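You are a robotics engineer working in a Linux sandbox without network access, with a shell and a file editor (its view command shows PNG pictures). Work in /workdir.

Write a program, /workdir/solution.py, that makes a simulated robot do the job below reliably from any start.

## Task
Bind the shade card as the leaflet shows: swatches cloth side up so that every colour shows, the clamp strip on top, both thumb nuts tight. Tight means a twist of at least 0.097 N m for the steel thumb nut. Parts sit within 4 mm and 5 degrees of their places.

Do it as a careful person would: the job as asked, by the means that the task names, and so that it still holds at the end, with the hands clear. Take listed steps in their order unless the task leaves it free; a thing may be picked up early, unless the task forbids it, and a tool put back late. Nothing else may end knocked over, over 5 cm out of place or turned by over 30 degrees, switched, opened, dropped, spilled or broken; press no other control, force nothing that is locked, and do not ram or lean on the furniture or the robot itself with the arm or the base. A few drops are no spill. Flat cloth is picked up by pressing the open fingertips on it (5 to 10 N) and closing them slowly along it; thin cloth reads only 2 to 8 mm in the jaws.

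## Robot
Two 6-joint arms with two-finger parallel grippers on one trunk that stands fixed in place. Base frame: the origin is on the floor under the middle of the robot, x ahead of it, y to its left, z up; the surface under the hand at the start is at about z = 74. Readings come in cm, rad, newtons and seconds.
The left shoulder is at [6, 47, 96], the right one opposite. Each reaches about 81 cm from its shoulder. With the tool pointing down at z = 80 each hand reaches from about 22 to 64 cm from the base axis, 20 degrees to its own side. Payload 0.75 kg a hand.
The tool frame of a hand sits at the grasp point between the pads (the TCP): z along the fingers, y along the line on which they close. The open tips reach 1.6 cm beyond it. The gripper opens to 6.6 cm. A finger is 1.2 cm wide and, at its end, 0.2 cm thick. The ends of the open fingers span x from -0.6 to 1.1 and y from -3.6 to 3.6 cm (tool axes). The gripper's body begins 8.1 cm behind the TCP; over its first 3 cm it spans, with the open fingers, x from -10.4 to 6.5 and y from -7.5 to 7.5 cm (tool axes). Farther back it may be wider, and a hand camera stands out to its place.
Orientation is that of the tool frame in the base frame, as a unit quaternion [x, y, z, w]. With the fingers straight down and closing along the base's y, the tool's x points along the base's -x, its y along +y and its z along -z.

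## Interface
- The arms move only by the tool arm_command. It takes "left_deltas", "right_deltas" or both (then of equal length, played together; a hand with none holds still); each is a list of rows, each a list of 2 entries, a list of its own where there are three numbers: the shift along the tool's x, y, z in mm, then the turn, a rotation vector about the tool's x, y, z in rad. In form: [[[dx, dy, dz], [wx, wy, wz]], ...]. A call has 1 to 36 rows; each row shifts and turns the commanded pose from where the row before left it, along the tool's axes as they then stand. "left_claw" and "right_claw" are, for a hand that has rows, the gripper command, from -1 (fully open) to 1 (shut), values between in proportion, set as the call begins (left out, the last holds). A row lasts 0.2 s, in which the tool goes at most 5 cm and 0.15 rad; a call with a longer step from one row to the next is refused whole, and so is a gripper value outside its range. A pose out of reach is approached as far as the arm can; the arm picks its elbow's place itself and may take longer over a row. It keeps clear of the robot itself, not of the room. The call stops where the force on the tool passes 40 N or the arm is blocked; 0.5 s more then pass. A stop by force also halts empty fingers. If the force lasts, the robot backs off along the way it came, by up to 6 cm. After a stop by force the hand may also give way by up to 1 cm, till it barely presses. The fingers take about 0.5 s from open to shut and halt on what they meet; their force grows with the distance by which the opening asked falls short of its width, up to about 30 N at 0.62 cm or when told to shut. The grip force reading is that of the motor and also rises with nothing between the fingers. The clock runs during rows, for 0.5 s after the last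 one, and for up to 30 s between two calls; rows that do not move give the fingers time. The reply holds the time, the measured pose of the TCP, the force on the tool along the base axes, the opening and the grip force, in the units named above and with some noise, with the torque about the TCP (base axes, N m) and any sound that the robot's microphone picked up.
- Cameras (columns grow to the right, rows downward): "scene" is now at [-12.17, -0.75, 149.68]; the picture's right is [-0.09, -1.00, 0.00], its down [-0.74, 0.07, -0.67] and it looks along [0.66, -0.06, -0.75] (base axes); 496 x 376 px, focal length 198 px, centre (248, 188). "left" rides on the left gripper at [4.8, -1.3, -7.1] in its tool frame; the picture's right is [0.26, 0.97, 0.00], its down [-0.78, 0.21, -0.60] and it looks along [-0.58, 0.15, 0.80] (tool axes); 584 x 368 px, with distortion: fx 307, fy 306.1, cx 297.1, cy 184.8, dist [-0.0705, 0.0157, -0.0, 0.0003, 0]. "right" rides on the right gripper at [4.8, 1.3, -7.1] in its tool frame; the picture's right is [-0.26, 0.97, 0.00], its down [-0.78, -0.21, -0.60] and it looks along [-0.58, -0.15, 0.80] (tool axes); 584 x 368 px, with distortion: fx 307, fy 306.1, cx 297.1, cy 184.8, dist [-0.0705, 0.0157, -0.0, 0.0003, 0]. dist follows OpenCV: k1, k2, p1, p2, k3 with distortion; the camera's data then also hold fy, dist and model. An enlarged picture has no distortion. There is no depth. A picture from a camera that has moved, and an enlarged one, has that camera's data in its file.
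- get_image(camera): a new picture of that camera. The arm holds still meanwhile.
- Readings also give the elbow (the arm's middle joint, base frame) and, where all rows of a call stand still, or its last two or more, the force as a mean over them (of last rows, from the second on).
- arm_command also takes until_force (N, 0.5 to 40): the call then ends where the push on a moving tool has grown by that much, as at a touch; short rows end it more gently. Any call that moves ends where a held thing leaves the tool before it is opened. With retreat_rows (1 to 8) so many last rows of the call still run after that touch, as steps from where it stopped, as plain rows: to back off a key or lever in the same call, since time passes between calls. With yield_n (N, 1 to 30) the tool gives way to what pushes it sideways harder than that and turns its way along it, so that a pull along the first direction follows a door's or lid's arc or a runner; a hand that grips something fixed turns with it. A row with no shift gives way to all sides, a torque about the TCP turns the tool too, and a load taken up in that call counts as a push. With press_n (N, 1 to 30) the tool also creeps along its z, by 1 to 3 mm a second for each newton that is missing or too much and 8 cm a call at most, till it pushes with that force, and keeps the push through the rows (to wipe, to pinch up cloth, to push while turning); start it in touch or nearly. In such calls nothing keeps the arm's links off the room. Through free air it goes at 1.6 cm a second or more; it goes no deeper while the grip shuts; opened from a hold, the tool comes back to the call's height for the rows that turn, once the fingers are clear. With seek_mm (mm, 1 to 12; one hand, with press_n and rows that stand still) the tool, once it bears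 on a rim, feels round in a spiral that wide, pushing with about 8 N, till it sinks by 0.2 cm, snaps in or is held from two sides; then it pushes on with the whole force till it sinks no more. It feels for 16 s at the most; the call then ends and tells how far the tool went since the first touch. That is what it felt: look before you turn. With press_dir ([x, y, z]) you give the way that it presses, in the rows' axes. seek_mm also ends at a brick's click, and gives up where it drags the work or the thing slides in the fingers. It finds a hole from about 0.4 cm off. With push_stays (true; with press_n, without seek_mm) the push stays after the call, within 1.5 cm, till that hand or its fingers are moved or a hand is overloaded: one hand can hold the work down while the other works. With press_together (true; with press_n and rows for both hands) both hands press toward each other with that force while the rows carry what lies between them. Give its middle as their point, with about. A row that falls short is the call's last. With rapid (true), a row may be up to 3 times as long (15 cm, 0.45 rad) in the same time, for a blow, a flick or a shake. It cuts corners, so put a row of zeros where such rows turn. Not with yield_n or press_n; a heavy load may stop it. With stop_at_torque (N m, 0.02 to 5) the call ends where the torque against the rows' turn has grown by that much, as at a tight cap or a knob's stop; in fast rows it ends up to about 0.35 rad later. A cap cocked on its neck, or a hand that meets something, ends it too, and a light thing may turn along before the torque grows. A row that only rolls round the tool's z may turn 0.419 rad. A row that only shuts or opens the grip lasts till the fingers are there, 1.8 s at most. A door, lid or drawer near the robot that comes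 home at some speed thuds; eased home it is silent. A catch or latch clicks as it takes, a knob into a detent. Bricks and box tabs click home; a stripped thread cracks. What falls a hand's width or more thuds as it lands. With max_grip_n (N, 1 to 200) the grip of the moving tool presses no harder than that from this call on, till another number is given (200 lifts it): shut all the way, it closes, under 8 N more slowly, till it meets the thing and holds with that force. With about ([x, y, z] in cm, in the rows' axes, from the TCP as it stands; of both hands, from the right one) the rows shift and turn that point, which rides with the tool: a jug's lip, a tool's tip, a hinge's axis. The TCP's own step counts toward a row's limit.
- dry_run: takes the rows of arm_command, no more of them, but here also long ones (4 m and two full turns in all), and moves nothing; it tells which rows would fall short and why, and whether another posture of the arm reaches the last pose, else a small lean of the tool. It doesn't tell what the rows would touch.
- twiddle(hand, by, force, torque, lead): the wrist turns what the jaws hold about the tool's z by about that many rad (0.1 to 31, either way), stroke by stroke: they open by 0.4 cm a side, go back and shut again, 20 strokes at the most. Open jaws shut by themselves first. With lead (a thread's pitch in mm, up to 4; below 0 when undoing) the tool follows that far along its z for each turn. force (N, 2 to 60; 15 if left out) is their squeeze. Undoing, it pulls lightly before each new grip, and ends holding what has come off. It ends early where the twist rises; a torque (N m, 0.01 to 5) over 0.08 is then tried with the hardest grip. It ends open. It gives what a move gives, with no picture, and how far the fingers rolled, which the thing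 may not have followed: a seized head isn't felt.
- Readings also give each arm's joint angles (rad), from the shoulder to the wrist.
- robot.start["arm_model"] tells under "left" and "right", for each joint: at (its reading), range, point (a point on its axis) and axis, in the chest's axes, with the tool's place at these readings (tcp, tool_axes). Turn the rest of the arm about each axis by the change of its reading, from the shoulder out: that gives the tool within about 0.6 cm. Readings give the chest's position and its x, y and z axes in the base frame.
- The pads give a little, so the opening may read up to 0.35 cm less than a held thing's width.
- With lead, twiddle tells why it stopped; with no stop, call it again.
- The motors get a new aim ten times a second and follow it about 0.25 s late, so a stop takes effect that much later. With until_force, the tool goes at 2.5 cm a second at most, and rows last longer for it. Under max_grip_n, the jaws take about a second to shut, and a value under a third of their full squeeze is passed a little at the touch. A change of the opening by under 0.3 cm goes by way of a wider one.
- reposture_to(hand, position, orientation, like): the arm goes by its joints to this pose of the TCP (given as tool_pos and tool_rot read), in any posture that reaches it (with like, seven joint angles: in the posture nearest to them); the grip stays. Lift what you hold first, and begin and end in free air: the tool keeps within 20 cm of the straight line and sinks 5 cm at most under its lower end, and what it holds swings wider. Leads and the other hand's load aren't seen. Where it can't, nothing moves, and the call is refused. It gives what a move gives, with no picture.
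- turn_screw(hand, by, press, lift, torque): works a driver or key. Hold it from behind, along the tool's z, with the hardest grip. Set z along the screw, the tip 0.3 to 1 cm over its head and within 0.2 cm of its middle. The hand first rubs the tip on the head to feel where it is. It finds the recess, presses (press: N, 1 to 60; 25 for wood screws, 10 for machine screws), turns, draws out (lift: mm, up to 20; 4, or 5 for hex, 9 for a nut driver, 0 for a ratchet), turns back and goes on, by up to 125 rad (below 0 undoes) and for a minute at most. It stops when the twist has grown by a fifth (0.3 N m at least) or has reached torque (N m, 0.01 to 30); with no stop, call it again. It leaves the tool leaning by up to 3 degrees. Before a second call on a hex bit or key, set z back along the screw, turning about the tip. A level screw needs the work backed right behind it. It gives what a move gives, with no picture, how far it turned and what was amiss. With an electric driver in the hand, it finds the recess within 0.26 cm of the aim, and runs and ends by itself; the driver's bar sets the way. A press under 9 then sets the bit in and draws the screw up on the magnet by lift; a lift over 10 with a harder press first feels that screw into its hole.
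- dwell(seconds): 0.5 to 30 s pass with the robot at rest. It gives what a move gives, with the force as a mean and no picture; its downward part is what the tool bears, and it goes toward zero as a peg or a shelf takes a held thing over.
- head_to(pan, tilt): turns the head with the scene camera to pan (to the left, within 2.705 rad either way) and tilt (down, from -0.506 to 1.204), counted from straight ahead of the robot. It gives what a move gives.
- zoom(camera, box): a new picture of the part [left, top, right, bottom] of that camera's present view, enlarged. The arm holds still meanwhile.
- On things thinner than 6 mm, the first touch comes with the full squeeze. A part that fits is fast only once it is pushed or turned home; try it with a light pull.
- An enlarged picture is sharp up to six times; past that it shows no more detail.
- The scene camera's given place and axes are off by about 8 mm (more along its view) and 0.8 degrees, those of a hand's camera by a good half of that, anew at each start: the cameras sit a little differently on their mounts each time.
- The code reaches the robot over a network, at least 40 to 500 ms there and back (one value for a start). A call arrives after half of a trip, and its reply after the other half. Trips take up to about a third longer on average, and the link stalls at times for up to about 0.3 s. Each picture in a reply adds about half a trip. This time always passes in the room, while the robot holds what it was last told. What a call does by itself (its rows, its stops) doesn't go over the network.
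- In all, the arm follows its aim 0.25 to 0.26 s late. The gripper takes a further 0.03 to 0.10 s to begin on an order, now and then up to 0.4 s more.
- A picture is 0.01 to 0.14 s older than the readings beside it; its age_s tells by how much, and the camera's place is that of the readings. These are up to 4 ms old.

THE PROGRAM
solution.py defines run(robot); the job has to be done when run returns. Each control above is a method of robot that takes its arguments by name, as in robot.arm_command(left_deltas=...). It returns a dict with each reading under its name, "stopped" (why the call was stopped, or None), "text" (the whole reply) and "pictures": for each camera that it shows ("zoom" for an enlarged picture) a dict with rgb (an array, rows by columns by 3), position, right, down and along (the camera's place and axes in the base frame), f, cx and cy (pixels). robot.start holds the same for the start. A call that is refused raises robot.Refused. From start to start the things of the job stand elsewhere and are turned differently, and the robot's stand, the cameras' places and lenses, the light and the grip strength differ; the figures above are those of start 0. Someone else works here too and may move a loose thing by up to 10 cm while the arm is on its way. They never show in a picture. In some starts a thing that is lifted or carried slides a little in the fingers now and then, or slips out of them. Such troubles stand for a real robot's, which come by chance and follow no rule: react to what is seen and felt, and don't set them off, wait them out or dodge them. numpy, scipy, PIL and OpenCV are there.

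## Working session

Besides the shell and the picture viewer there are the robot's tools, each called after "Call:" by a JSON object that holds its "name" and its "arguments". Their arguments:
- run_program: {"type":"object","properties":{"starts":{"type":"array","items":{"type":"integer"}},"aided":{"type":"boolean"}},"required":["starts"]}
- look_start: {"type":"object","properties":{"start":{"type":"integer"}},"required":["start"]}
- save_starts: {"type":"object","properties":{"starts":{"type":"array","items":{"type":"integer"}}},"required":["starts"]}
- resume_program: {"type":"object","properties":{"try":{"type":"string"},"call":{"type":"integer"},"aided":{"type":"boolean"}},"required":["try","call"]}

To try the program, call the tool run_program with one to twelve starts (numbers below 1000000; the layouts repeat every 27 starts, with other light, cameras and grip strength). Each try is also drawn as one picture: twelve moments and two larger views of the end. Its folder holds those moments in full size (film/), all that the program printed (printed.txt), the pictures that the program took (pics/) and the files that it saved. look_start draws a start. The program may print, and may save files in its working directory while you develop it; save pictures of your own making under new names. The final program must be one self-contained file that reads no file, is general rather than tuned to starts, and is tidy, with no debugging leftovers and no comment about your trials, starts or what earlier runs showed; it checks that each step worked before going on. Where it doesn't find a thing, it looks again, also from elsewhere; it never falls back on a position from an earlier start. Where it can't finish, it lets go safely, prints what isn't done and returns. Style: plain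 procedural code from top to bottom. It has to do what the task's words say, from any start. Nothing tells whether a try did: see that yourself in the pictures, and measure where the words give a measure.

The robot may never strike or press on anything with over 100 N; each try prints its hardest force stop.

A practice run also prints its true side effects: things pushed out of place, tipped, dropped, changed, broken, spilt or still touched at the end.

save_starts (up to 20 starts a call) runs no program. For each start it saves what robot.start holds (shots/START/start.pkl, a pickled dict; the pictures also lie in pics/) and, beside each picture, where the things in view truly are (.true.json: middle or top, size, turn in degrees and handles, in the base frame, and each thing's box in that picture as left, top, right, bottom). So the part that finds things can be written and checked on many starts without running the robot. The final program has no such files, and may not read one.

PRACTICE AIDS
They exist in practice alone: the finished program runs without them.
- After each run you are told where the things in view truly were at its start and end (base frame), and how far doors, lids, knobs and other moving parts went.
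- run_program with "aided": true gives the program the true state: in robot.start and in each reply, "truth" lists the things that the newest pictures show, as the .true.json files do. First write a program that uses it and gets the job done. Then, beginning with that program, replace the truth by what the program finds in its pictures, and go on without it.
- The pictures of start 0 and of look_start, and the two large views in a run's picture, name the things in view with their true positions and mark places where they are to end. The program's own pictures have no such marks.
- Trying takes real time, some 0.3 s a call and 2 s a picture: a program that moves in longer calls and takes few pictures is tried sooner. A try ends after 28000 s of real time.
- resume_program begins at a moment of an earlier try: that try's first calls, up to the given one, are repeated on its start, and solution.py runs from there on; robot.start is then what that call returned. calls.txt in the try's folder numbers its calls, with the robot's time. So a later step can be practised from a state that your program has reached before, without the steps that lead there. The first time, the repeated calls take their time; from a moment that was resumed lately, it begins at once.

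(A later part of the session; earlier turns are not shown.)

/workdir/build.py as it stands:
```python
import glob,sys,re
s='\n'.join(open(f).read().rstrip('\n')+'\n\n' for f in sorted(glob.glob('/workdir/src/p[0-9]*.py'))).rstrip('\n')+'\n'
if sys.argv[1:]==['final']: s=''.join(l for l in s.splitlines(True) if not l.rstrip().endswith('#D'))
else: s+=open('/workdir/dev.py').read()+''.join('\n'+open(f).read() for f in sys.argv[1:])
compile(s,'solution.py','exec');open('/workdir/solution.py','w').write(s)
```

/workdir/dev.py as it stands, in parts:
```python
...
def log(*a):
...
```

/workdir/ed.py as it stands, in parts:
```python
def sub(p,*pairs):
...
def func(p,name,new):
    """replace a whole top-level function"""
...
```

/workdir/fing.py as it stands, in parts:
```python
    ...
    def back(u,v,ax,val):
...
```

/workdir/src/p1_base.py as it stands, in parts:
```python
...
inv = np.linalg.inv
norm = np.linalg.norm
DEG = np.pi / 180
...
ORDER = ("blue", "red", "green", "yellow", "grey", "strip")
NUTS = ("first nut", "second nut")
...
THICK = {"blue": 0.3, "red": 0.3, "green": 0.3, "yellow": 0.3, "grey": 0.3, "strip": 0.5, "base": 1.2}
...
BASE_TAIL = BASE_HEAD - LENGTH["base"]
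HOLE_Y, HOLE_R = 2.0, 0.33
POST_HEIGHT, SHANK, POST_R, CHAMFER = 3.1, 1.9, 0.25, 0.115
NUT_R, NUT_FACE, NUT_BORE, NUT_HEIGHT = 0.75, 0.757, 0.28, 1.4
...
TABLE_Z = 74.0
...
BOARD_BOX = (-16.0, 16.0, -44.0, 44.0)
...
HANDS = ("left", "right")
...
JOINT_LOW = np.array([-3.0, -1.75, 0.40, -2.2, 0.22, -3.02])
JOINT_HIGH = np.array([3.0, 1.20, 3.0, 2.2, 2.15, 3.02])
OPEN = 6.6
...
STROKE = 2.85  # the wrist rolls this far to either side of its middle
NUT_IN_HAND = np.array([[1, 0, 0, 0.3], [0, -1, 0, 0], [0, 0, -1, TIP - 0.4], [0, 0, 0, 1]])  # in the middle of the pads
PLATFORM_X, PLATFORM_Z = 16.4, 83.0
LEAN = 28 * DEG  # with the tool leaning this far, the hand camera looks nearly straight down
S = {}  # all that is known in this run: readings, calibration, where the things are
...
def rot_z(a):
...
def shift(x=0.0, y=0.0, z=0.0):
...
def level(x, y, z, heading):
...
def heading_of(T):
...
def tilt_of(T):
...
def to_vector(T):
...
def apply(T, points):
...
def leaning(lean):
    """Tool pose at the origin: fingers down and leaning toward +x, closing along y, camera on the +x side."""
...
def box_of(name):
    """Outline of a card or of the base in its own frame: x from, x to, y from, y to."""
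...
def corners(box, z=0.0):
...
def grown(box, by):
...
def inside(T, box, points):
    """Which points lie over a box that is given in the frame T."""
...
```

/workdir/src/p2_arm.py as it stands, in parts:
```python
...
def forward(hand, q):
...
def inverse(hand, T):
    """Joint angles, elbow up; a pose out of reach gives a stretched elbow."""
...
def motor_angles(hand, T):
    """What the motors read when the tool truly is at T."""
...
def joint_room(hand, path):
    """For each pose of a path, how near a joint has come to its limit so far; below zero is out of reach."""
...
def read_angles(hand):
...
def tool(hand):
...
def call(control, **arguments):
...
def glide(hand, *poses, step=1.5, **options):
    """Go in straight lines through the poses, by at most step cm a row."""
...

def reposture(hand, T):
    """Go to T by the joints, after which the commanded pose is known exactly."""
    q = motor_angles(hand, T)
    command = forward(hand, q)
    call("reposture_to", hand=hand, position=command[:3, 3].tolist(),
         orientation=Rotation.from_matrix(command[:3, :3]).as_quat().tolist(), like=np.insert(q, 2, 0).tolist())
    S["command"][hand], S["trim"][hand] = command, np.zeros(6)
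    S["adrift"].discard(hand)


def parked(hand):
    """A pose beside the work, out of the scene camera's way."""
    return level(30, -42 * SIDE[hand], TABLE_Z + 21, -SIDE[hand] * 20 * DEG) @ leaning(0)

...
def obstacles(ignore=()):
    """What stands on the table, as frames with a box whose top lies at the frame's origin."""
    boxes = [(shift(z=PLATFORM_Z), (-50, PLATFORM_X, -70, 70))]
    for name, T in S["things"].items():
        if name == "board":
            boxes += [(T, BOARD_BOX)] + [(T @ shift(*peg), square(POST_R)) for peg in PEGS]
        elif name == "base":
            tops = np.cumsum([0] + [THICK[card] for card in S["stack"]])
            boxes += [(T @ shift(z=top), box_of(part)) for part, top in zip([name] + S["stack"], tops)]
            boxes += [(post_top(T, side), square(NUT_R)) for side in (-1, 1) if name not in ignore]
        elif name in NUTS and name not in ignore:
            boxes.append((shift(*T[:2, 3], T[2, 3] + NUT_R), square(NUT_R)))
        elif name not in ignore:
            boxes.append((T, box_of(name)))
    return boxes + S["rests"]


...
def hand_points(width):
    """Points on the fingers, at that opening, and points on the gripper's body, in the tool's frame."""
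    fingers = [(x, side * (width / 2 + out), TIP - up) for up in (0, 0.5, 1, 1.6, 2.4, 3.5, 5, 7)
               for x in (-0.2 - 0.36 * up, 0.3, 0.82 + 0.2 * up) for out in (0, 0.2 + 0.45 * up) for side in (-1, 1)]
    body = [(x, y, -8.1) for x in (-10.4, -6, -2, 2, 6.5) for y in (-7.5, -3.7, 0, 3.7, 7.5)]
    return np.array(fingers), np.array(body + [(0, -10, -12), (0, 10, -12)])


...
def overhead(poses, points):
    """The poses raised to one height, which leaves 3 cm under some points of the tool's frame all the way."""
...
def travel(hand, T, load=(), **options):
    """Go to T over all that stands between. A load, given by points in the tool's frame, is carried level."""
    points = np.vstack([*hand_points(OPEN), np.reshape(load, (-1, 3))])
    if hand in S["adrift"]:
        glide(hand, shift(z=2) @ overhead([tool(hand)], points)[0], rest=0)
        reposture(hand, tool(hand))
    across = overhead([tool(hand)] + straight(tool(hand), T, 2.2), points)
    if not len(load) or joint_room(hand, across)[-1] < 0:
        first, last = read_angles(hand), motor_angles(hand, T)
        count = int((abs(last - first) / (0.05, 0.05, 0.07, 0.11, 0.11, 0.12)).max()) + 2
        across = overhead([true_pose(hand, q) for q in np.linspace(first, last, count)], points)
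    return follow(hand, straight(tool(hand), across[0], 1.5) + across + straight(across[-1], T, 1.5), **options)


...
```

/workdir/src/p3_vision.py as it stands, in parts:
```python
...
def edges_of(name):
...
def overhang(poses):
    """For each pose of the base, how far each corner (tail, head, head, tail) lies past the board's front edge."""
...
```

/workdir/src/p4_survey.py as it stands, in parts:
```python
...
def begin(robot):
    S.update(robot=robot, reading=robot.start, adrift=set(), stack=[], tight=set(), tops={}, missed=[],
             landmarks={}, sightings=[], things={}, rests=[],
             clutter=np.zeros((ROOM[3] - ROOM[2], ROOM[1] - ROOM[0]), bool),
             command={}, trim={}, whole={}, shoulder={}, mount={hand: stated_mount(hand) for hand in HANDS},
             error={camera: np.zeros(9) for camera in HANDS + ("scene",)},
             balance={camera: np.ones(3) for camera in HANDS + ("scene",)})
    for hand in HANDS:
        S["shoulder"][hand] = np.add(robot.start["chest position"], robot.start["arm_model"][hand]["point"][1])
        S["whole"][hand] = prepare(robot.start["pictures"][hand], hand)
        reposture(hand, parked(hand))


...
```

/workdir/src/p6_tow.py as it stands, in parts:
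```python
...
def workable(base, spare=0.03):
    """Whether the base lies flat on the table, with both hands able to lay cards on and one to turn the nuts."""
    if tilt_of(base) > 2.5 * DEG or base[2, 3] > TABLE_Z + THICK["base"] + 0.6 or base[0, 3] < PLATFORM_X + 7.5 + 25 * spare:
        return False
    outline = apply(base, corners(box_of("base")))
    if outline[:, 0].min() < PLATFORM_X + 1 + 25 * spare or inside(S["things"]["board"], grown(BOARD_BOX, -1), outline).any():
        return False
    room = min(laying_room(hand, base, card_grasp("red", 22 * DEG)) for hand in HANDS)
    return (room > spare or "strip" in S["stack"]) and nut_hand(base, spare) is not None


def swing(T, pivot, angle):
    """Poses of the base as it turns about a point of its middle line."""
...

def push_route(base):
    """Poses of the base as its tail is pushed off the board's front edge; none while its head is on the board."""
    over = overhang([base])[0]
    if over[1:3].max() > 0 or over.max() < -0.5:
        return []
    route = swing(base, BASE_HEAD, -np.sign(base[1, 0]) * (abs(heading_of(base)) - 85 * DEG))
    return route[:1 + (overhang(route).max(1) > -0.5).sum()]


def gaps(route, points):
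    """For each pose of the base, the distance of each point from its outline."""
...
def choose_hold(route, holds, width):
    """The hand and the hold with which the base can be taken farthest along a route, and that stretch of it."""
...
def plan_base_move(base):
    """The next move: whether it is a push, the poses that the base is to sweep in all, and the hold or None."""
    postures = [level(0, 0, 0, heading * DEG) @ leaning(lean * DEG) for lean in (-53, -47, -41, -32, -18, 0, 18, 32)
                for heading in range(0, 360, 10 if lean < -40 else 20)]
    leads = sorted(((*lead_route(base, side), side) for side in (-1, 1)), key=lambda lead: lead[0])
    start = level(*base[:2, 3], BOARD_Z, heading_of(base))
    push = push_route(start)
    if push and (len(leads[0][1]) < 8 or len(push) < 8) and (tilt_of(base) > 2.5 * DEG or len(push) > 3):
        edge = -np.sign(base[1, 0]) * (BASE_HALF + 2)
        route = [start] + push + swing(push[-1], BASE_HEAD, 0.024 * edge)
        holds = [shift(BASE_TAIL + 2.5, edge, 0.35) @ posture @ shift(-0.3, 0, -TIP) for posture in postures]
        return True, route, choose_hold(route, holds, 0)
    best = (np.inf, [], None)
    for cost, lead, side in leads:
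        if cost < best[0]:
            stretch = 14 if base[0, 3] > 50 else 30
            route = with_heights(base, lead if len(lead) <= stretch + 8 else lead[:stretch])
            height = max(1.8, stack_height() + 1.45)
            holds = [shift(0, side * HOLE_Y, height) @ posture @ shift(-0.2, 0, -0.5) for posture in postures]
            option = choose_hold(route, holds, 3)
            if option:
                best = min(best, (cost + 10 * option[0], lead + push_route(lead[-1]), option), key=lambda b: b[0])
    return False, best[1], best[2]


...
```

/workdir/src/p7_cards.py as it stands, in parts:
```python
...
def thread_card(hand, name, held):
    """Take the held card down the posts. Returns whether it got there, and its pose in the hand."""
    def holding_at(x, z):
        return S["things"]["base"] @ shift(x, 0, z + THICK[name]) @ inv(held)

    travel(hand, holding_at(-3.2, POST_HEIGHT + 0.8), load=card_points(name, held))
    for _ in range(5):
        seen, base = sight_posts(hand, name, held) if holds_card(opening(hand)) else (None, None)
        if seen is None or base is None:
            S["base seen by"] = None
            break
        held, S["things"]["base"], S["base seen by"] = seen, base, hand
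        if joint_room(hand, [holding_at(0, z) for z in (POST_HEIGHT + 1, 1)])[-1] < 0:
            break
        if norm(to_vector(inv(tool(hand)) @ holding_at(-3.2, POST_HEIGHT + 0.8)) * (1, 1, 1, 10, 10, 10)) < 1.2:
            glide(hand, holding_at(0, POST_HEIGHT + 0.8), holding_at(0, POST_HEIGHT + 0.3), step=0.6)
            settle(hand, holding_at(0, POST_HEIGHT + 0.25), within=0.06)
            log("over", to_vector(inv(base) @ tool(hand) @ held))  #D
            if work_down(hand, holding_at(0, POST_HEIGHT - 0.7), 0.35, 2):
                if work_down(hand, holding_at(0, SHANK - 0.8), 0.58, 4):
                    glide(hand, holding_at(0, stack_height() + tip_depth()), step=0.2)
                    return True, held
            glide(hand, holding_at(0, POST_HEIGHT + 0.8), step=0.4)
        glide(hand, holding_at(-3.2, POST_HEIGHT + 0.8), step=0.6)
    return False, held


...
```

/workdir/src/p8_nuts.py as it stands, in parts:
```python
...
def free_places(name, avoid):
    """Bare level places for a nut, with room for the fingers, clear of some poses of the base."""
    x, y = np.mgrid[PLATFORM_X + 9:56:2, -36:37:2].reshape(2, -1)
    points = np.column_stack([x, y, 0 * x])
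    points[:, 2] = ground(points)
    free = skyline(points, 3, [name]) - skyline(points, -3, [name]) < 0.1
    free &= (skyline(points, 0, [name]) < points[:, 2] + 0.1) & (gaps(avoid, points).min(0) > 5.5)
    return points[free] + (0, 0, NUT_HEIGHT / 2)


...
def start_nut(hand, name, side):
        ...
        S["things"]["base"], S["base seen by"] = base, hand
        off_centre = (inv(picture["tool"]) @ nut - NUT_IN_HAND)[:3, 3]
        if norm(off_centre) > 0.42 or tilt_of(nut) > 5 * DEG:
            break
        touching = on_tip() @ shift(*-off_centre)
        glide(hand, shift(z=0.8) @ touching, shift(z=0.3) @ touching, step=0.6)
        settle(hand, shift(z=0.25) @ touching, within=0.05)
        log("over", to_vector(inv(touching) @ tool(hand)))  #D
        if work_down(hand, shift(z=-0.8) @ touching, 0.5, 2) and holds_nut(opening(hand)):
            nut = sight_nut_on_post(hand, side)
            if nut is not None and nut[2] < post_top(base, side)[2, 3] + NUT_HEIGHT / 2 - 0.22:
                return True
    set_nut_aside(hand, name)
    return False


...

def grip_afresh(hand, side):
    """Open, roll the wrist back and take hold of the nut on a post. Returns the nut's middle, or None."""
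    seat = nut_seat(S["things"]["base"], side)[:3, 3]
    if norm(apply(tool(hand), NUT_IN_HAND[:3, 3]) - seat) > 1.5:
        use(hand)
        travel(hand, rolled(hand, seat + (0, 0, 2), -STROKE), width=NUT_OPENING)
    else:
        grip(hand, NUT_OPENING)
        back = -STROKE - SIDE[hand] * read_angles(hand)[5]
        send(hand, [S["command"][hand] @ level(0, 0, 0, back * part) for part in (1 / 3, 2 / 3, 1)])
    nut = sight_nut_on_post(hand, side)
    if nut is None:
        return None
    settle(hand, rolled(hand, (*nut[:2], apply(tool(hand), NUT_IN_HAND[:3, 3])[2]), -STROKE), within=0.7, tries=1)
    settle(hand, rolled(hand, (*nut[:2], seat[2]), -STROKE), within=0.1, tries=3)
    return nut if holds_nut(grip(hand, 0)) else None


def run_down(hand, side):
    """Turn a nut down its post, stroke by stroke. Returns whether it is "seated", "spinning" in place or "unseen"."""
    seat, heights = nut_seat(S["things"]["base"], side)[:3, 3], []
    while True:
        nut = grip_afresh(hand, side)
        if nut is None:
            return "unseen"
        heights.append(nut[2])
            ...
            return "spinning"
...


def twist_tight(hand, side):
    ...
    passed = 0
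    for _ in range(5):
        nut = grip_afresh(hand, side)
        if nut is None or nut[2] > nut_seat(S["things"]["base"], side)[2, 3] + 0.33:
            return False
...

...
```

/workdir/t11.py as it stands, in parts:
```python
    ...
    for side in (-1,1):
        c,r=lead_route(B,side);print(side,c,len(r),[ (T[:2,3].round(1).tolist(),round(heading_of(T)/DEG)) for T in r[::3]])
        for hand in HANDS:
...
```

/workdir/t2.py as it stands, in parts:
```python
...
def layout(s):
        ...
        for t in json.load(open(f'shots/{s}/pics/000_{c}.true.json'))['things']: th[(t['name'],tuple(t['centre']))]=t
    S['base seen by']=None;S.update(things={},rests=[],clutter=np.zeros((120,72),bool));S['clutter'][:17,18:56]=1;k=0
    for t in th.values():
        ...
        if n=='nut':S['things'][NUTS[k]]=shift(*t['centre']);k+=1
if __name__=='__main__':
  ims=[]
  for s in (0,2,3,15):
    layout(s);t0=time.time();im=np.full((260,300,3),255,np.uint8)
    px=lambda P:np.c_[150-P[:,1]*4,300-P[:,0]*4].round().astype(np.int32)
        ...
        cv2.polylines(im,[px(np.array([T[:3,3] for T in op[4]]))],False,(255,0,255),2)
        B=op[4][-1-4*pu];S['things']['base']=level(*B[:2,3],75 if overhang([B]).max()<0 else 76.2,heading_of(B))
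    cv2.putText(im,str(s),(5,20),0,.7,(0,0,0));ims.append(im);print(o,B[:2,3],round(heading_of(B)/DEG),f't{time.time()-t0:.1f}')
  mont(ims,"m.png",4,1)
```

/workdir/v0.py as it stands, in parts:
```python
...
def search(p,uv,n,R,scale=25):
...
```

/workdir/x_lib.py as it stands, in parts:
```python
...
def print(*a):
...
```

```bash
cd /workdir; cp -r src src_026; cat ed.py; cat > e6.py <<'E'
from ed import *
func('p6','lead_route','''def manoeuvres(start, side):
    """Ways to lead the base by one post to a place before the robot: cost, first swing, straight run, last swing."""
    drawbar = np.array([-BASE_TAIL, side * HOLE_Y])
    tail, heading = apply(start, (BASE_TAIL, 0, 0))[:2], heading_of(start) + np.arctan2(drawbar[1], drawbar[0])
    for goal in [np.array([x, y]) for x in (27, 28.5, 30) for y in (-12.5, -10.5, -8.5, 7, 9, 11, 13)]:
        post = goal - (side * HOLE_Y * np.sign(goal[1]), 0)
        for first in np.arange(-60, 61, 4) * DEG:
            ahead, aside = (post - tail) @ rot_z(heading + first)[:2, :2]
            for left in np.array([-1, 1]) * np.sqrt(max(drawbar @ drawbar - aside ** 2, 0)):
                length, last = ahead - left, np.arctan2(aside, left)
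                cost = 20 * (abs(first) + abs(last)) + abs(length) + abs(abs(goal[1]) - 10.5) + 10 * (goal[1] > 0)
                if left:
                    yield cost, first, length, last


def hazards(route, side):
    """What speaks against a route: climbing back onto the board, nearing the robot, stretching the arm."""
    over, places = overhang(route) + 0.5, np.array(route) @ (0, side * HOLE_Y, 0, 1)
    reach = np.min([norm(places[:, :2] - S["shoulder"][hand][:2], axis=1) for hand in HANDS], axis=0)
    front = apply(S["things"]["board"], (BOARD_BOX[0], 0, 0))[0]
    return (3 * (over.clip(0) * (np.minimum.accumulate(over) < 0)).sum()
            + 2 * ((PLATFORM_X + 3.5 - front - over).clip(0) ** 2).sum() + ((reach - 70.5).clip(0) ** 2).sum())


def lead_route(base, side):
    """Poses of the base as it is led by one post, like a trailer on its tail edge; from afar it may back up first.

    The route keeps off the cards, and off the nuts where it can. Returns its cost and its poses.
    """
    start = level(*base[:2, 3], TABLE_Z + THICK["base"], heading_of(base))
    cards = np.vstack([apply(T, np.vstack([edges_of(name)[::2, :3], corners(box_of(name))]))
                       for name, T in S["things"].items() if name in ORDER] + [np.zeros((0, 3))])
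    nuts = np.reshape([T[:3, 3] for name, T in S["things"].items() if name in NUTS], (-1, 3))
    openings = [[start]] + [[start] + draw_along(start, side, -back) for back in (3, 6) if start[0, 3] > 56 + back]
    plans = [(cost + len(begun), begun, *moves) for begun in openings for cost, *moves in manoeuvres(begun[-1], side)]
    best = (np.inf, [])
    for cost, begun, first, length, last in sorted(plans, key=lambda plan: plan[0]):
        if cost > best[0]:
            break
        route = begun + swing(begun[-1], BASE_TAIL, first)
        route += draw_along(route[-1], side, length)
        route += swing(route[-1], BASE_TAIL, last)
        whole = route + push_route(route[-1])
        cost += (len(whole) - len(route) + 12) * (len(whole) > len(route)) + hazards(whole, side)
        if cost < best[0] and workable(whole[-1], 0.08):
            cost += 2 * ((2.5 - gaps(whole, cards).min(1, initial=2.5)) ** 2).sum()
            cost += 15 * (gaps(whole, nuts).min(0) < NUT_R + 2).sum()
            best = min(best, (cost, route), key=lambda plan: plan[0])
    return best
''')
sub('p6',('def push_route(base):','''def draw_along(T, side, length):
    """Poses of the base as it runs straight, along the line from the middle of its tail edge to one post."""
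    way = np.array([-BASE_TAIL, side * HOLE_Y, 0]) / np.hypot(BASE_TAIL, HOLE_Y)
    return [T @ shift(*way * part) for part in np.linspace(0, length, int(abs(length) - 0.01) + 2)[1:]]


def push_route(base):'''),
('''            holds = [shift(0, side * HOLE_Y, height) @ posture @ shift(-0.2, 0, -0.5) for posture in postures]
            option = choose_hold(route, holds, 3)
''','''            firm, farthest = ([shift(0, side * HOLE_Y, z) @ posture @ shift(-0.2, 0, -out) for posture in postures]
                              for z, out in ((height, 0.5), (max(height, 2.5), 1.0)))
            option = choose_hold(route, firm, 3) or choose_hold(route[:9], farthest, 3)
'''),('for lean in (-53, -47, -41, -32','for lean in (-53, -49, -45, -41, -32'))
E
python e6.py; cat > t12.py <<'E'
from t2 import *
import multiprocessing as mp
def one(a):
    s,k=a;rng=np.random.default_rng(100*s+k);layout(s);S['missed']=[];S['tight']=set();t0=time.process_time()
    S['things']['base'][2,3]=76.4
    for h in HANDS:S['error'][h][:6]=rng.uniform(-1.8,1.8,6)*[0.025,0.025,0.03,0.05,0.035,0.08]
    B=S['things']['base']=S['things']['base']@level(*rng.normal(0,.3,2),0,rng.normal()*.01)
    o='';worst=9
    cards=np.vstack([apply(T,np.vstack([edges_of(n)[::2,:3],corners(box_of(n))])) for n,T in S['things'].items() if n in ORDER])
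    for it in range(10):
        B=S['things']['base']
        if workable(B):break
        pu,sw,op=plan_base_move(B)
        if op is None:o+='NONE';break
        o+=f'{"P"*int(pu)}{op[1][0]}{len(op[4])}';S['base seen by']=op[1];worst=min(worst,gaps(op[4],cards).min())
        B=op[4][max(-1-3*pu,-len(op[4]))];B=B@level(*rng.normal(0,.3,2),0,rng.normal()*.025)
        S['things']['base']=level(*B[:2,3],75.2 if overhang([B]).max()<0 else 76.4,heading_of(B))
    else:o+='LOOP'
    return f'{o} g{worst:.1f} t{time.process_time()-t0:.0f}'
if __name__=='__main__':
    L=[int(a) for a in sys.argv[2:]] or range(27);n=int(sys.argv[1])
    with mp.Pool() as p:R=p.map(one,[(s,k) for s in L for k in range(n)])
    for i,s in enumerate(L):print(s,' | '.join(R[i*n:i*n+n]))
E
nproc; time OMP_NUM_THREADS=1 python t12.py 10 0 2 3 21
```

```text
def sub(p,*pairs):
    p='/workdir/src/'+[f for f in __import__('os').listdir('/workdir/src') if f.startswith(p)][0]
    s=open(p).read()
    for a,b in pairs:
        assert a in s,a
        s=s.replace(a,b)
    open(p,'w').write(s)
def func(p,name,new):
    """replace a whole top-level function"""
    import re
    p='/workdir/src/'+[f for f in __import__('os').listdir('/workdir/src') if f.startswith(p)][0]
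    s=open(p).read(); a=s.index(f'def {name}('); m=re.search(r'\n\n\n(?=\S)',s[a:]); b=a+m.end() if m else len(s)
    open(p,'w').write(s[:a]+(new.strip('\n')+'\n\n\n' if new.strip() else '')+s[b:])
2
0 r14r14r25 g3.5 t2 | l14l14l24 g2.1 t4 | l6l14l30 g2.8 t5 | l6l14l30 g2.3 t5 | l3l14l14l25 g3.0 t9 | l14l14l24 g2.6 t4 | l3l14l14l25 g1.6 t8 | l14l14l24 g2.9 t5 | l14l14l25 g2.5 t5 | l14l14l25 g2.0 t2
2 l14l14l26 g2.3 t6 | l14l14l25 g1.9 t6 | l9l14l14l18 g2.5 t6 | l14l14l26 g1.9 t5 | l14l14l25 g2.5 t5 | l14l14l25 g2.6 t5 | l14l14l26 g2.1 t5 | l14l14l26 g2.7 t6 | l14l14l26 g3.0 t5 | l14l14l26 g3.1 t5
3 l14l14l19l4l5l4l4l4l4l4LOOP g-0.6 t10 | l14l14l20 g-0.4 t8 | l14l14l22 g-0.1 t8 | l14l14l20l4Pl9 g-1.2 t9 | l14l14l21 g0.3 t7 | l14l14l22l8 g-0.4 t9 | l9l14l14l16 g0.4 t11 | l14l14l22 g-0.0 t8 | l3l14l14l21 g-0.9 t15 | l14l14l20 g0.1 t7
21 l14l14l24 g2.0 t5 | l12l14l27 g2.0 t5 | l14l14l27 g1.5 t3 | l14l14l24 g2.2 t5 | l6r14r14r23 g2.3 t5 | l9r14r29 g1.9 t6 | l9l14l31 g2.6 t6 | l14l14l25 g1.1 t2 | l14l14l25 g2.1 t5 | r9r14r29 g0.4 t6
real	2m6.652s
user	3m58.884s
sys	0m2.291s
```

```bash
cd /workdir; cat > e7.py <<'E'
def main(robot):
    begin(robot)
    rng = np.random.default_rng(0); out = []; hand = 'right'
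    while len(out) < 150:
        lean, head, z, y = rng.choice([0, 0, 15, -15, 28, -28, 36, -36, -48]), rng.uniform(-180, 180), rng.choice([75.6, 75.6, 77.5, 80]), rng.choice([-10, -18, -26, -34])
        path = [level(x, y, z, head * DEG) @ leaning(lean * DEG) for x in (40, 35, 30, 25, 20)]
        if joint_room(hand, path[:4])[-1] < 0.05: continue
        poses = [forward(hand, q) for q in np.linspace(read_angles(hand), inverse(hand, shift(z=14) @ path[0]), 12)[1:]] + path
        rows, last = [], S['command'][hand]
        for T in poses:
            v = to_vector(inv(last) @ T); last = T; rows.append([(10 * v[:3]).tolist(), v[3:].tolist()])
        try: t = robot.dry_run(right_deltas=rows)['text']
        except robot.Refused as e: t = 'REF ' + str(e)
        out.append((lean, head, z, y, t)); log(lean, head, z, y, t)
    pickle.dump(out, open('dry.pkl', 'wb'))
E
python build.py e7.py
```

```text
(no output)
```

Call:
{"name": "run_program", "arguments": {"starts": [10], "aided": true}}

```text
start 10: the program ran to its end; ended at 38 s after 152 calls; force stops 0; side effects: none; picture: runs/027_start10/film.png
truly, at the start (base frame, cm): shade card base middle [37.4, 1.0, 77.2], turned 96.0 degrees; blue swatch middle [55.0, -22.0, 76.6], turned -90.0 degrees; red swatch middle [55.0, 17.5, 76.6], turned -90.0 degrees; green swatch middle [53.0, 37.5, 76.6], turned -90.0 degrees; yellow swatch middle [52.0, -11.5, 76.6], turned -90.0 degrees; grey swatch middle [51.0, 27.5, 76.6], turned -90.0 degrees; clamp strip middle [59.0, -33.0, 76.6], turned -90.0 degrees; steel thumb nut middle [61.4, -40.4, 75.9], turned -163.0 degrees; steel thumb nut middle [37.2, -31.3, 74.7], turned -89.0 degrees; swatch board middle [55.0, 3.0, 75.2],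 turned -90.0 degrees; pink face towel middle [44.4, -52.6, 76.3], its own corners [[52.6, -52.9, 75.7], [50.3, -60.6, 74.7], [46.8, -62.8, 75.8], [36.8, -45.2, 81.9]], 38% lying open
truly, at the end (base frame, cm): shade card base middle [37.4, 1.0, 77.2], turned 96.0 degrees; blue swatch middle [55.0, -22.0, 76.6], turned -90.0 degrees; red swatch middle [55.0, 17.5, 76.6], turned -90.0 degrees; green swatch middle [53.0, 37.5, 76.6], turned -90.0 degrees; yellow swatch middle [52.0, -11.5, 76.6], turned -90.0 degrees; grey swatch middle [51.0, 27.5, 76.6], turned -90.0 degrees; clamp strip middle [59.0, -33.0, 76.6], turned -90.0 degrees; steel thumb nut middle [37.2, -31.3, 74.7], turned -89.0 degrees; pink face towel middle [44.4, -52.6, 76.3], its own corners [[52.6, -52.9, 75.7], [50.3, -60.6, 74.7], [46.8, -62.8, 75.8], [36.8, -45.2, 81.9]], 38% lying open; towel basket middle [54.5, -53.6, 77.0], turned -90.0 degrees; green face towel middle [63.2, -54.0, 76.9], its own corners [[57.7, -46.2, 75.7], [62.2, -53.4, 74.7], [71.9, -62.7, 79.5], [63.5, -44.5, 76.9]], 29% lying open
```

```bash
cd /workdir; head -8 runs/027_start10/log.txt | cut -c1-700
```

```text
[2 7s] -36 -82.88 77.50 -18 right hand would fall short: row 16 (row 16: the arm would meet the robot's body; short by 4.6 cm and 0.0 rad; no clear posture reaches the last pose from here)
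[2 7s] 0 -174.05 75.60 -34 right hand would fall short: row 16 (row 16: the arm would meet the robot's body; short by 4.0 cm and 0.0 rad; no clear posture reaches the last pose from here; it does with the tool turned by [-0.035, 0.262, 0.0] rad about the base axes)
[2 7s] 15 -179.01 80.00 -18 every row is in reach
[2 7s] -36 -167.91 80.00 -26 right hand would fall short: row 15, 16 (row 15: the arm would meet the robot's body; short by 2.9 cm and 0.0 rad; no clear posture reaches the last pose from here)
[2 7s] -36 130.74 75.60 -10 right hand would fall short: row 15, 16 (row 15: the arm would meet the robot's body; short by 3.0 cm and 0.0 rad; no clear posture reaches the last pose from here)
[2 7s] 28 -72.10 75.60 -18 right hand would fall short: row 15, 16 (row 15: the arm would meet the robot's body; short by 1.9 cm and 0.0 rad; no clear posture reaches the last pose from here)
[2 7s] -15 -135.26 75.60 -10 right hand would fall short: row 15, 16 (row 15: the arm would meet the robot's body; short by 0.6 cm and 0.0 rad; no clear posture reaches the last pose from here)
[2 7s] 36 179.00 75.60 -34 every row is in reach
```

```bash
cd /workdir; cat > k3.py <<'E'
from off import *
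import re
D=pickle.load(open('runs/027_start10/dry.pkl','rb'));R=[]
for lean,head,z,y,t in D:
    m=re.search(r"\(row (\d+): the arm would meet the robot's body; short by ([\d.]+)",t)
    if m and int(m[1])>=12:
        x=40-5*(int(m[1])-12)+float(m[2]);R.append((lean,head,z,y,x))
    elif 'every' in t:R.append((lean,head,z,y,19.99))
R=np.array(R);Ts=[level(x,y,z,h*DEG)@leaning(l*DEG) for l,h,z,y,x in R]
def allowed(l,h,z,y,P,X,Z):
    p=apply(level(0,y,z,h*DEG)@leaning(l*DEG),P);p=p[p[:,2]<Z]
    return X-p[:,0].min()
f,b=hand_points(OPEN)
for name,P,X,Z in (('now',np.vstack([f,b]),17.9,83.8),('a',np.vstack([f,b,[(-10.4,y,-11) for y in(-3,3)]]),19.4,83.8),('b',np.vstack([f,b,[(-10.4,y,-11) for y in(-3,3)]]),19.9,83.8),('c',np.vstack([f,b,[(-10.4,y,-11) for y in(-3,3)]]),19.9,84.8),('d',np.vstack([f,b,[(-11,y,-12) for y in(-3,3)]]),19.9,85.8)):
    d=np.array([allowed(*r[:4],P,X,Z)-r[4] for r in R]);k=R[:,4]>20
    print(name,k.sum(),np.percentile(d[k],[0,2,5,10,25,50,75,95]))
    if name in('b','d'):
        for i in np.argsort(np.where(k,d,99))[:8]:print('   ',R[i],round(d[i],1))
for r in R[(R[:,0]==0)][np.argsort(abs(R[R[:,0]==0][:,1]))]:print(r[[1,2,4]].round(1).tolist(),end=' ')
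E
python k3.py
```

```text
now 132 [-2.88 -0.98 -0.32 -0.13  0.08  0.32  2.12  3.98]
a 132 [-0.3   0.8   1.18  1.37  1.58  1.82  3.62  5.48]
b 132 [0.2  1.3  1.68 1.87 2.08 2.32 4.12 5.98]
    [-48.   161.62  75.6  -18.    31.9 ] 0.2
    [ 36.     0.34  77.5  -10.    34.  ] 0.8
    [ 36.    -1.23  77.5  -10.    33.9 ] 0.9
    [ 36.   -21.88  77.5  -26.    33.4 ] 1.5
    [-15.    76.68  75.6  -18.    25.1 ] 1.6
    [   0.   -175.05   77.5   -18.     21.1 ] 1.6
    [   0.   -169.79   77.5   -34.     21.6 ] 1.7
    [   0.   -177.69   77.5   -26.     20.7 ] 1.7
c 132 [0.2  1.3  1.77 1.97 2.13 2.39 4.18 5.98]
d 132 [0.2  1.9  2.05 2.14 2.5  3.54 5.1  8.54]
    [-48.   161.62  75.6  -18.    31.9 ] 0.2
    [ 36.     0.34  77.5  -10.    34.  ] 1.9
    [ 28.   148.54  75.6  -34.    21.1 ] 1.9
    [  28.   -147.98   77.5   -34.     21.1 ] 1.9
    [ 28.   114.52  75.6  -34.    23.9 ] 2.0
    [ 36.    -1.23  77.5  -10.    33.9 ] 2.0
    [-36.   -30.46  80.   -34.    20.6 ] 2.0
    [ 28.   104.28  75.6  -10.    24.6 ] 2.1
[-0.0, 77.5, 20.5] [2.2, 75.6, 20.6] [-4.9, 80.0, 20.3] [5.5, 77.5, 21.0] [-5.6, 77.5, 21.0] [11.6, 80.0, 20.9] [-14.3, 77.5, 21.9] [-26.7, 80.0, 22.1] [28.9, 80.0, 22.3] [-33.5, 75.6, 23.4] [33.8, 77.5, 23.3] [-39.1, 80.0, 22.9] [-48.6, 75.6, 24.5] [49.1, 75.6, 24.9] [61.2, 75.6, 25.1] [-62.8, 75.6, 25.3] [73.4, 75.6, 25.5] [-74.2, 77.5, 24.2] [75.0, 75.6, 25.5] [76.1, 77.5, 24.2] [77.7, 75.6, 25.5] [79.7, 80.0, 23.7] [81.3, 75.6, 25.6] [-82.9, 75.6, 25.5] [89.4, 75.6, 25.4] [-98.5, 77.5, 24.0] [-109.0, 77.5, 24.3] [-111.0, 77.5, 24.3] [-116.9, 75.6, 25.1] [122.9, 77.5, 24.3] [123.8, 80.0, 23.5] [130.9, 75.6, 24.5] [131.3, 75.6, 24.5] [135.9, 75.6, 24.2] [-150.2, 77.5, 23.1] [154.5, 77.5, 22.8] [-154.7, 75.6, 23.9] [-164.5, 80.0, 21.1] [-169.8, 77.5, 21.6] [171.2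, 80.0, 20.5] [-174.1, 75.6, 24.0] [-175.1, 77.5, 21.1] [-177.7, 77.5, 20.7] [-178.2, 80.0, 20.0] 
```

```bash
cd /workdir; cat > e6.py <<'E'
from ed import *
sub('p1',('PLATFORM_X, PLATFORM_Z = 16.4, 83.0','PLATFORM_X, PLATFORM_Z = 16.4, 84.0'),('HOLE_Y, HOLE_R = 2.0, 0.33','HOLE_Y = 2.0'))
sub('p2',('(-50, PLATFORM_X, -70, 70)','(-50, PLATFORM_X + 1, -70, 70)'),
('''    return np.array(fingers), np.array(body + [(0, -10, -12), (0, 10, -12)])
''','''    body += [(x, side * y, z) for x, y, z in ((-11, 3, -12), (-2, 10, -13), (2, 10, -13)) for side in (-1, 1)]
    return np.array(fingers), np.array(body)
'''),
('''    if hand in S["adrift"]:
        glide(hand, shift(z=2) @ overhead([tool(hand)], points)[0], rest=0)
        reposture(hand, tool(hand))
''','''    if hand in S["adrift"]:  # after a stop: lift clear, if need be away from the robot, and take up a known posture
        for ahead in (0, 4, 9):
            if not glide(hand, shift(ahead, 0, 2) @ overhead([tool(hand)], points)[0], rest=0):
                break
        reposture(hand, tool(hand))
'''))
func('p2','reposture','''def reposture(hand, T):
    """Go to T by the joints, after which the commanded pose is known exactly."""
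    q = motor_angles(hand, T).clip(JOINT_LOW, JOINT_HIGH)
    command = forward(hand, q)
    try:
        call("reposture_to", hand=hand, position=command[:3, 3].tolist(),
             orientation=Rotation.from_matrix(command[:3, :3]).as_quat().tolist(), like=np.insert(q, 2, 0).tolist())
        S["adrift"].discard(hand)
    except S["robot"].Refused:
        command = forward(hand, read_angles(hand))
        S["adrift"].add(hand)
    S["command"][hand], S["trim"][hand] = command, np.zeros(6)
''')
sub('p6',('for x in (27, 28.5, 30) for','for x in (28, 29, 30) for'),
('''    if tilt_of(base) > 2.5 * DEG or base[2, 3] > TABLE_Z + THICK["base"] + 0.6 or base[0, 3] < PLATFORM_X + 7.5 + 25 * spare:
        return False
    outline = apply(base, corners(box_of("base")))
    if outline[:, 0].min() < PLATFORM_X + 1 + 25 * spare or inside(S["things"]["board"], grown(BOARD_BOX, -1), outline).any():
        return False
''','''    outline, nearest = apply(base, corners(box_of("base"))), PLATFORM_X + 1 + 25 * spare
    if (tilt_of(base) > 2.5 * DEG or base[2, 3] > TABLE_Z + THICK["base"] + 0.6
            or inside(S["things"]["board"], grown(BOARD_BOX, -1), outline).any()
            or base[0, 3] < nearest + 8.3 or outline[:, 0].min() < nearest):
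        return False
'''))
sub('p7',('''    travel(hand, holding_at(-3.2, POST_HEIGHT + 0.8), load''','''    viewpoint = -2.6, POST_HEIGHT + 0.8  # from here the posts show beyond the card's head
    travel(hand, holding_at(*viewpoint), load'''),('holding_at(-3.2, POST_HEIGHT + 0.8)','holding_at(*viewpoint)'))
sub('p8',('PLATFORM_X + 9:56:2','PLATFORM_X + 11:56:2'),('shift(z=-0.8) @ touching, 0.5, 2)','shift(z=-0.8) @ touching, 0.5, 3)'),
('def grip_afresh(hand, side):','def grip_afresh(hand, side, angle):'),
('Open, roll the wrist back and take','Open, roll the wrist to that angle and take'),
('seat + (0, 0, 2), -STROKE)','seat + (0, 0, 2), angle)'),('back = -STROKE -','back = angle -'),
('[2]), -STROKE), within=0.7','[2]), angle), within=0.7'),('seat[2]), -STROKE), within=0.1','seat[2]), angle), within=0.1'),
('''        nut = grip_afresh(hand, side)
        if nut is None:
''','''        nut = grip_afresh(hand, side, -STROKE)
        if nut is None:
'''),
('''    for _ in range(5):
        nut = grip_afresh(hand, side)
''','''    for onward in np.arange(6) * 0.28:  # the pads hold better on some parts of the knurl than on others
        nut = grip_afresh(hand, side, onward - STROKE)
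'''))
E
python e6.py; for s in 2 6 20 3 9 5 10; do python - <<E
import pickle,numpy as np
S=pickle.load(open('runs/026_start$s/state_cards.pkl','rb'))[0];B=S['things']['base'];print($s,B[:3,3].round(1),round(np.degrees(np.arctan2(B[1,0],B[0,0]))))
E
done; time OMP_NUM_THREADS=1 python t12.py 4 1 4 5 7 8 11 12 14 15 16 17 18 20 22 24 25 26
```

```text
2 [30.2  9.4 75.4] 100
6 [28.6 12.3 75.5] 95
20 [31.  11.2 75.5] 86
3 [29.4 10.9 75.1] 102
9 [ 30.  -11.1  75.3] -103
5 [30.3 -9.  75.1] -92
10 [28.5 -8.2 75.2] -108
1 l14l14l24 g1.7 t3 | l9l14l28 g1.1 t6 | l6l14l32 g2.3 t8 | l9l14l31 g2.7 t6
4 l31Pl19 g2.1 t1 | r34Pr18 g1.5 t1 | r34Pr17 g1.5 t1 | r33Pr18 g1.6 t1
5 r14r30 g2.0 t1 | r14r28 g2.0 t1 | r14r29 g2.2 t1 | r14r27 g2.5 t1
7 l11Pl25 g2.3 t1 | l11Pl27 g1.8 t1 | l12Pl25 g2.0 t1 | l12Pl26 g1.6 t1
8 l38Pl22 g2.0 t2 | r34Pr25r8 g2.5 t2 | l38Pl22 g2.1 t2 | l38Pl22 g2.4 t2
11 l14l29 g1.6 t2 | r14r27 g0.2 t3 | r14r31 g0.3 t4 | l14l29 g0.1 t3
12 r20Pr16 g1.7 t1 | r21Pr17 g2.0 t1 | r23Pr16 g1.9 t1 | r20Pr17 g2.0 t1
14 l14l27l19 g0.2 t4 | l14l29 g1.9 t2 | l14l26 g2.4 t1 | r14r29 g0.1 t3
15 l3l14l14l23 g2.1 t9 | l14l14l25 g2.4 t7 | l14l14l27 g1.3 t6 | l14l14l26 g2.3 t6
16 l14l32 g2.2 t0 | l14l14l21 g2.5 t1 | l14l32 g3.4 t0 | l14l33 g2.1 t1
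17 r18Pr26 g1.5 t1 | r19Pr26 g2.1 t2 | r18Pr26 g1.9 t1 | r18Pr27 g1.4 t2
18 r23Pr30 g2.5 t1 | r24Pr29 g2.7 t1 | r24Pr30 g2.0 t1 | r24Pr28 g2.6 t1
20 l14l27 g2.2 t1 | r14r27 g2.4 t1 | l14l27 g2.3 t2 | l14l27 g2.1 t1
22 l9r14r14r20 g2.1 t9 | r14r14r24 g2.0 t5 | l3r14r14r24 g1.5 t9 | l3l14l14l24 g2.7 t9
24 l30l22Pl20 g1.3 t3 | l30l16Pl20 g2.2 t3 | l30l17Pl22 g1.8 t3 | l30l14Pl23 g1.7 t3
25 l14l27 g2.3 t0 | l14l26 g2.0 t1 | l14l26 g2.2 t0 | l14l27 g3.4 t0
26 l14l27l11l18 g-0.9 t8 | l14l28 g0.2 t4 | l14l26 g1.1 t4 | l14l30 g0.4 t5
real	1m50.834s
user	3m2.890s
sys	0m0.364s
```

```bash
cd /workdir; cat > e6.py <<'E'
from ed import *
sub('p6',('for y in (-12.5, -10.5, -8.5, 7, 9, 11, 13)]','for y in (-17, -14.5, -12.5, -10.5, -8.5, 7, 9, 11, 13)]'),
('cost, first swing, straight run, last swing."""','cost, swing, straight run, swing, way back."""'),
('yield cost, first, length, last\n','yield cost + 2 * (goal[1] < -13), first, length, last, (goal[1] + 10.5) * (goal[1] < -13)\n'),
('for cost, begun, first, length, last in','for cost, begun, first, length, last, back in'),
('''        route += swing(route[-1], BASE_TAIL, last)
''','''        route += swing(route[-1], BASE_TAIL, last)
        route += draw_along(route[-1], side, back)
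'''),('int(abs(length) - 0.01) + 2','int(np.ceil(abs(length))) + 1'),('cost += 2 * ((2.5 - gaps','cost += 4 * ((2.5 - gaps'))
E
python e6.py; time OMP_NUM_THREADS=1 python t12.py 6 1 3 11 14 26 2 22 16
```

```text
1 l14l14l24 g1.7 t5 | l9l14l32 g2.2 t8 | l6l14l32 g2.3 t9 | l9l14l31 g2.7 t7 | l14l14l26 g2.3 t6 | l14l14l27 g3.5 t7
3 l9l14l14l15l4Pl9 g-0.8 t22 | l9l14l25 g-0.2 t14 | l6l14l14l19 g0.1 t23 | l9l14l14l13Pl10 g-1.6 t21 | l14l14l21 g0.3 t12 | l14l14l24l7 g-0.2 t15
11 l14l29 g1.6 t2 | r14r31 g0.2 t4 | l14l34 g1.2 t4 | l14l32 g1.4 t3 | r14r29 g0.6 t4 | l14l28 g0.9 t4
14 l14l36 g2.4 t2 | l14l29 g1.9 t3 | l14l27 g2.1 t1 | r14r26 g2.3 t3 | l14l27 g1.8 t3 | l14l27 g2.6 t2
26 l14l27l11l24 g-0.9 t8 | l14l28 g0.2 t6 | l14l26 g1.1 t5 | l14l30 g0.4 t6 | l14l29 g-0.3 t6 | l14l26 g0.1 t6
2 l14l14l26 g2.3 t8 | l14l14l25 g3.0 t8 | l9l14l14l18 g2.5 t8 | l14l14l26 g2.1 t7 | l14l14l25 g2.5 t7 | l14l14l25 g2.6 t7
22 l9r14r14r20 g2.1 t11 | r14r14r24 g2.0 t6 | l3r14r14r22 g3.4 t11 | l14l14l29 g2.1 t5 | l14l14l26 g2.0 t8 | l14l14l27 g1.8 t4
16 l14l32 g2.2 t0 | l14l14l21 g2.5 t1 | l14l32 g3.4 t1 | l14l33 g2.1 t1 | l14l14l21 g2.1 t1 | l14l33 g2.3 t1
real	2m41.997s
user	5m12.468s
sys	0m3.524s
```

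```bash
cd /workdir; python - <<'E'
from ed import *
sub('p6',('PLATFORM_X + 3.5 - front','PLATFORM_X + 2.7 - front'))
s=open('t2.py').read().replace('for s in (0,2,3,15)','for s in (0,2,3,26)').replace("layout(s);t0","layout(s);S['missed']=[];S['things']['base'][2,3]=76.4;t0").replace('75 if','75.2 if').replace('else 76.2','else 76.4').replace('"m.png",4,1','"m.png",4,1.6')
open('t2.py','w').write(s)
E
python t2.py
```

```text
0: left c1.3 n14 right c1.2 n14 right c0.9 n33 [ 29.35 -10.05] -76 t5.2
2: left c1.5 n14 left c0.9 n14 right c0.9 n25 [30.02 11.25] 83 t7.5
3: left c1.5 n9 left c1.3 n14 left c0.9 n14 left c0.6 n16 [30.03  8.65] 100 t18.1
26: left c1.2 n14 left c0.9 n28 [ 27.96 -12.08] -78 t5.2
```

View /workdir/m.png

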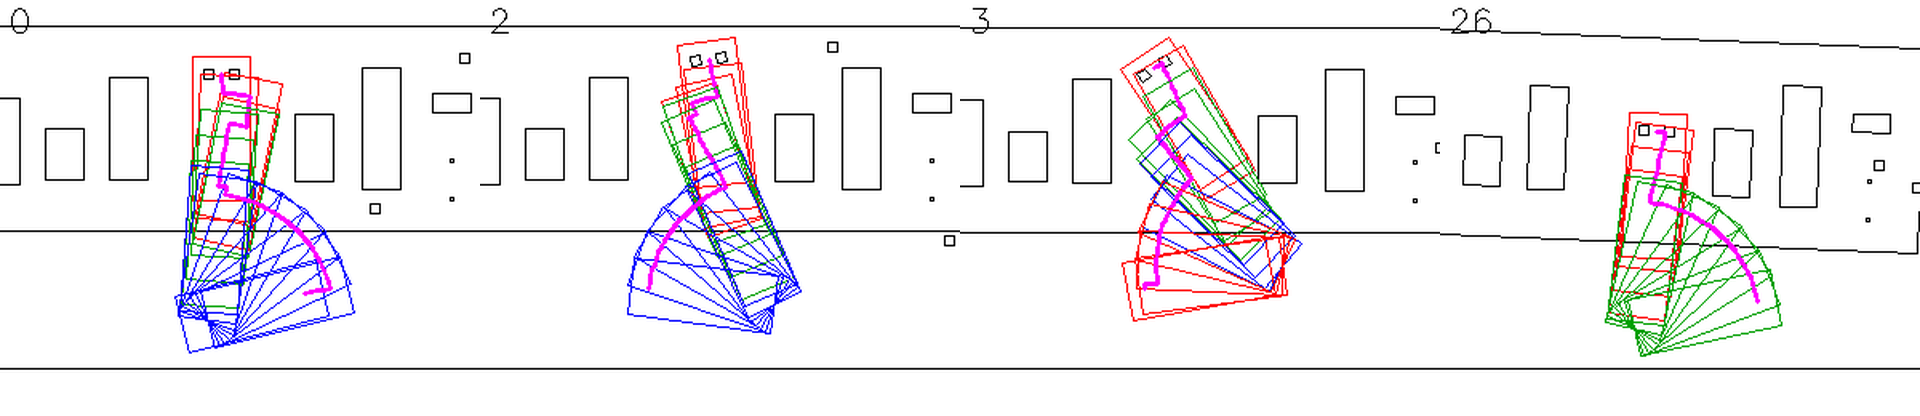

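```bash
cd /workdir; python build.py final; python names.py; awk 'length>120{print FILENAME": "FNR": "$0}' src/*.py | grep -v '#D$'; grep -nE "\b(swing|inside|ground|outward|landmark|run|lead|log)\b *(,[a-z_, ]*)?(=| in )|def .*\b(outward|landmark)\b" src/*.py | cut -c1-170
```

```text
shadows swing inverse
shadows inside best_match
shadows ground pattern
shadows outward line_edge
shadows outward round_edge
shadows landmark note_sighting
shadows landmark adjust
shadows lead plan_base_move
unused {'run'}
long [56, 724, 962, 1273, 1346, 1371, 1605, 1705]
src/p1_base.py: 56: NUT_IN_HAND = np.array([[1, 0, 0, 0.3], [0, -1, 0, 0], [0, 0, -1, TIP - 0.4], [0, 0, 0, 1]])  # in the middle of the pads
src/p3_vision.py: 268:     """Slide a steel shape level, to where the picture's edges run along all groups of its own. Returns score and pose."""
src/p4_survey.py: 70:     bare |= inside(S["things"]["board"], (-60, *grown(BOARD_BOX, 1.5)[1:]), np.dstack([view["x"], view["y"], view["y"]]))
src/p6_tow.py: 140:     postures = [level(0, 0, 0, heading * DEG) @ leaning(lean * DEG) for lean in (-53, -49, -45, -41, -32, -18, 0, 18, 32)
src/p7_cards.py: 17:                 options += [(cost + 0.3 * (hand != nearest_hand(card[:3, 3])), hand, card @ grasp, grasp)] * int(room > 0)
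src/p7_cards.py: 43:         T, agreement, _ = locate(picture, name, shift(z=height) @ near, radius, 5 * radius * DEG, [1, 1, 0.5, 0.05, 0.05, 0.2])
src/p8_nuts.py: 88:     option = choose([(0.03 * norm(place - near) + 0.002 * abs(turn), hand, nut_grasp(place, outward(hand, place) + turn * DEG, lean))
src/p8_nuts.py: 190:     options = [(0.001 * abs(turn), hand, nut_grasp(nut[:3, 3], away + np.pi + turn * DEG, 0)) for turn in range(-150, 151, 15)]
src/p2_arm.py:18:    swing = np.arctan2(wrist[1], wrist[0])
src/p2_arm.py:270:def outward(hand, point):
src/p3_vision.py:96:    log = np.log(np.maximum(rgb, 8))
src/p3_vision.py:126:                inside = (x >= x0) & (x < x1) & (y >= y0) & (y < y1) & ~taken
src/p3_vision.py:142:        ground = np.maximum.reduce([likeness(view, kind) for kind in ("board", "mat", "wood")])
src/p3_vision.py:153:def line_edge(a, b, outward, count, trim=0.08):
src/p3_vision.py:160:def round_edge(middle, radius, outward, count):
src/p3_vision.py:310:    log = np.log(picture["soft"] * S["balance"][picture["camera"]] + 25)
src/p3_vision.py:398:def note_sighting(picture, landmark, height, T, information):
src/p3_vision.py:419:        for camera, stated, landmark, height, seen_from, weight in S["sightings"]:
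src/p4_survey.py:39:def landmark(name):
src/p6_tow.py:151:    for cost, lead, side in leads:
```

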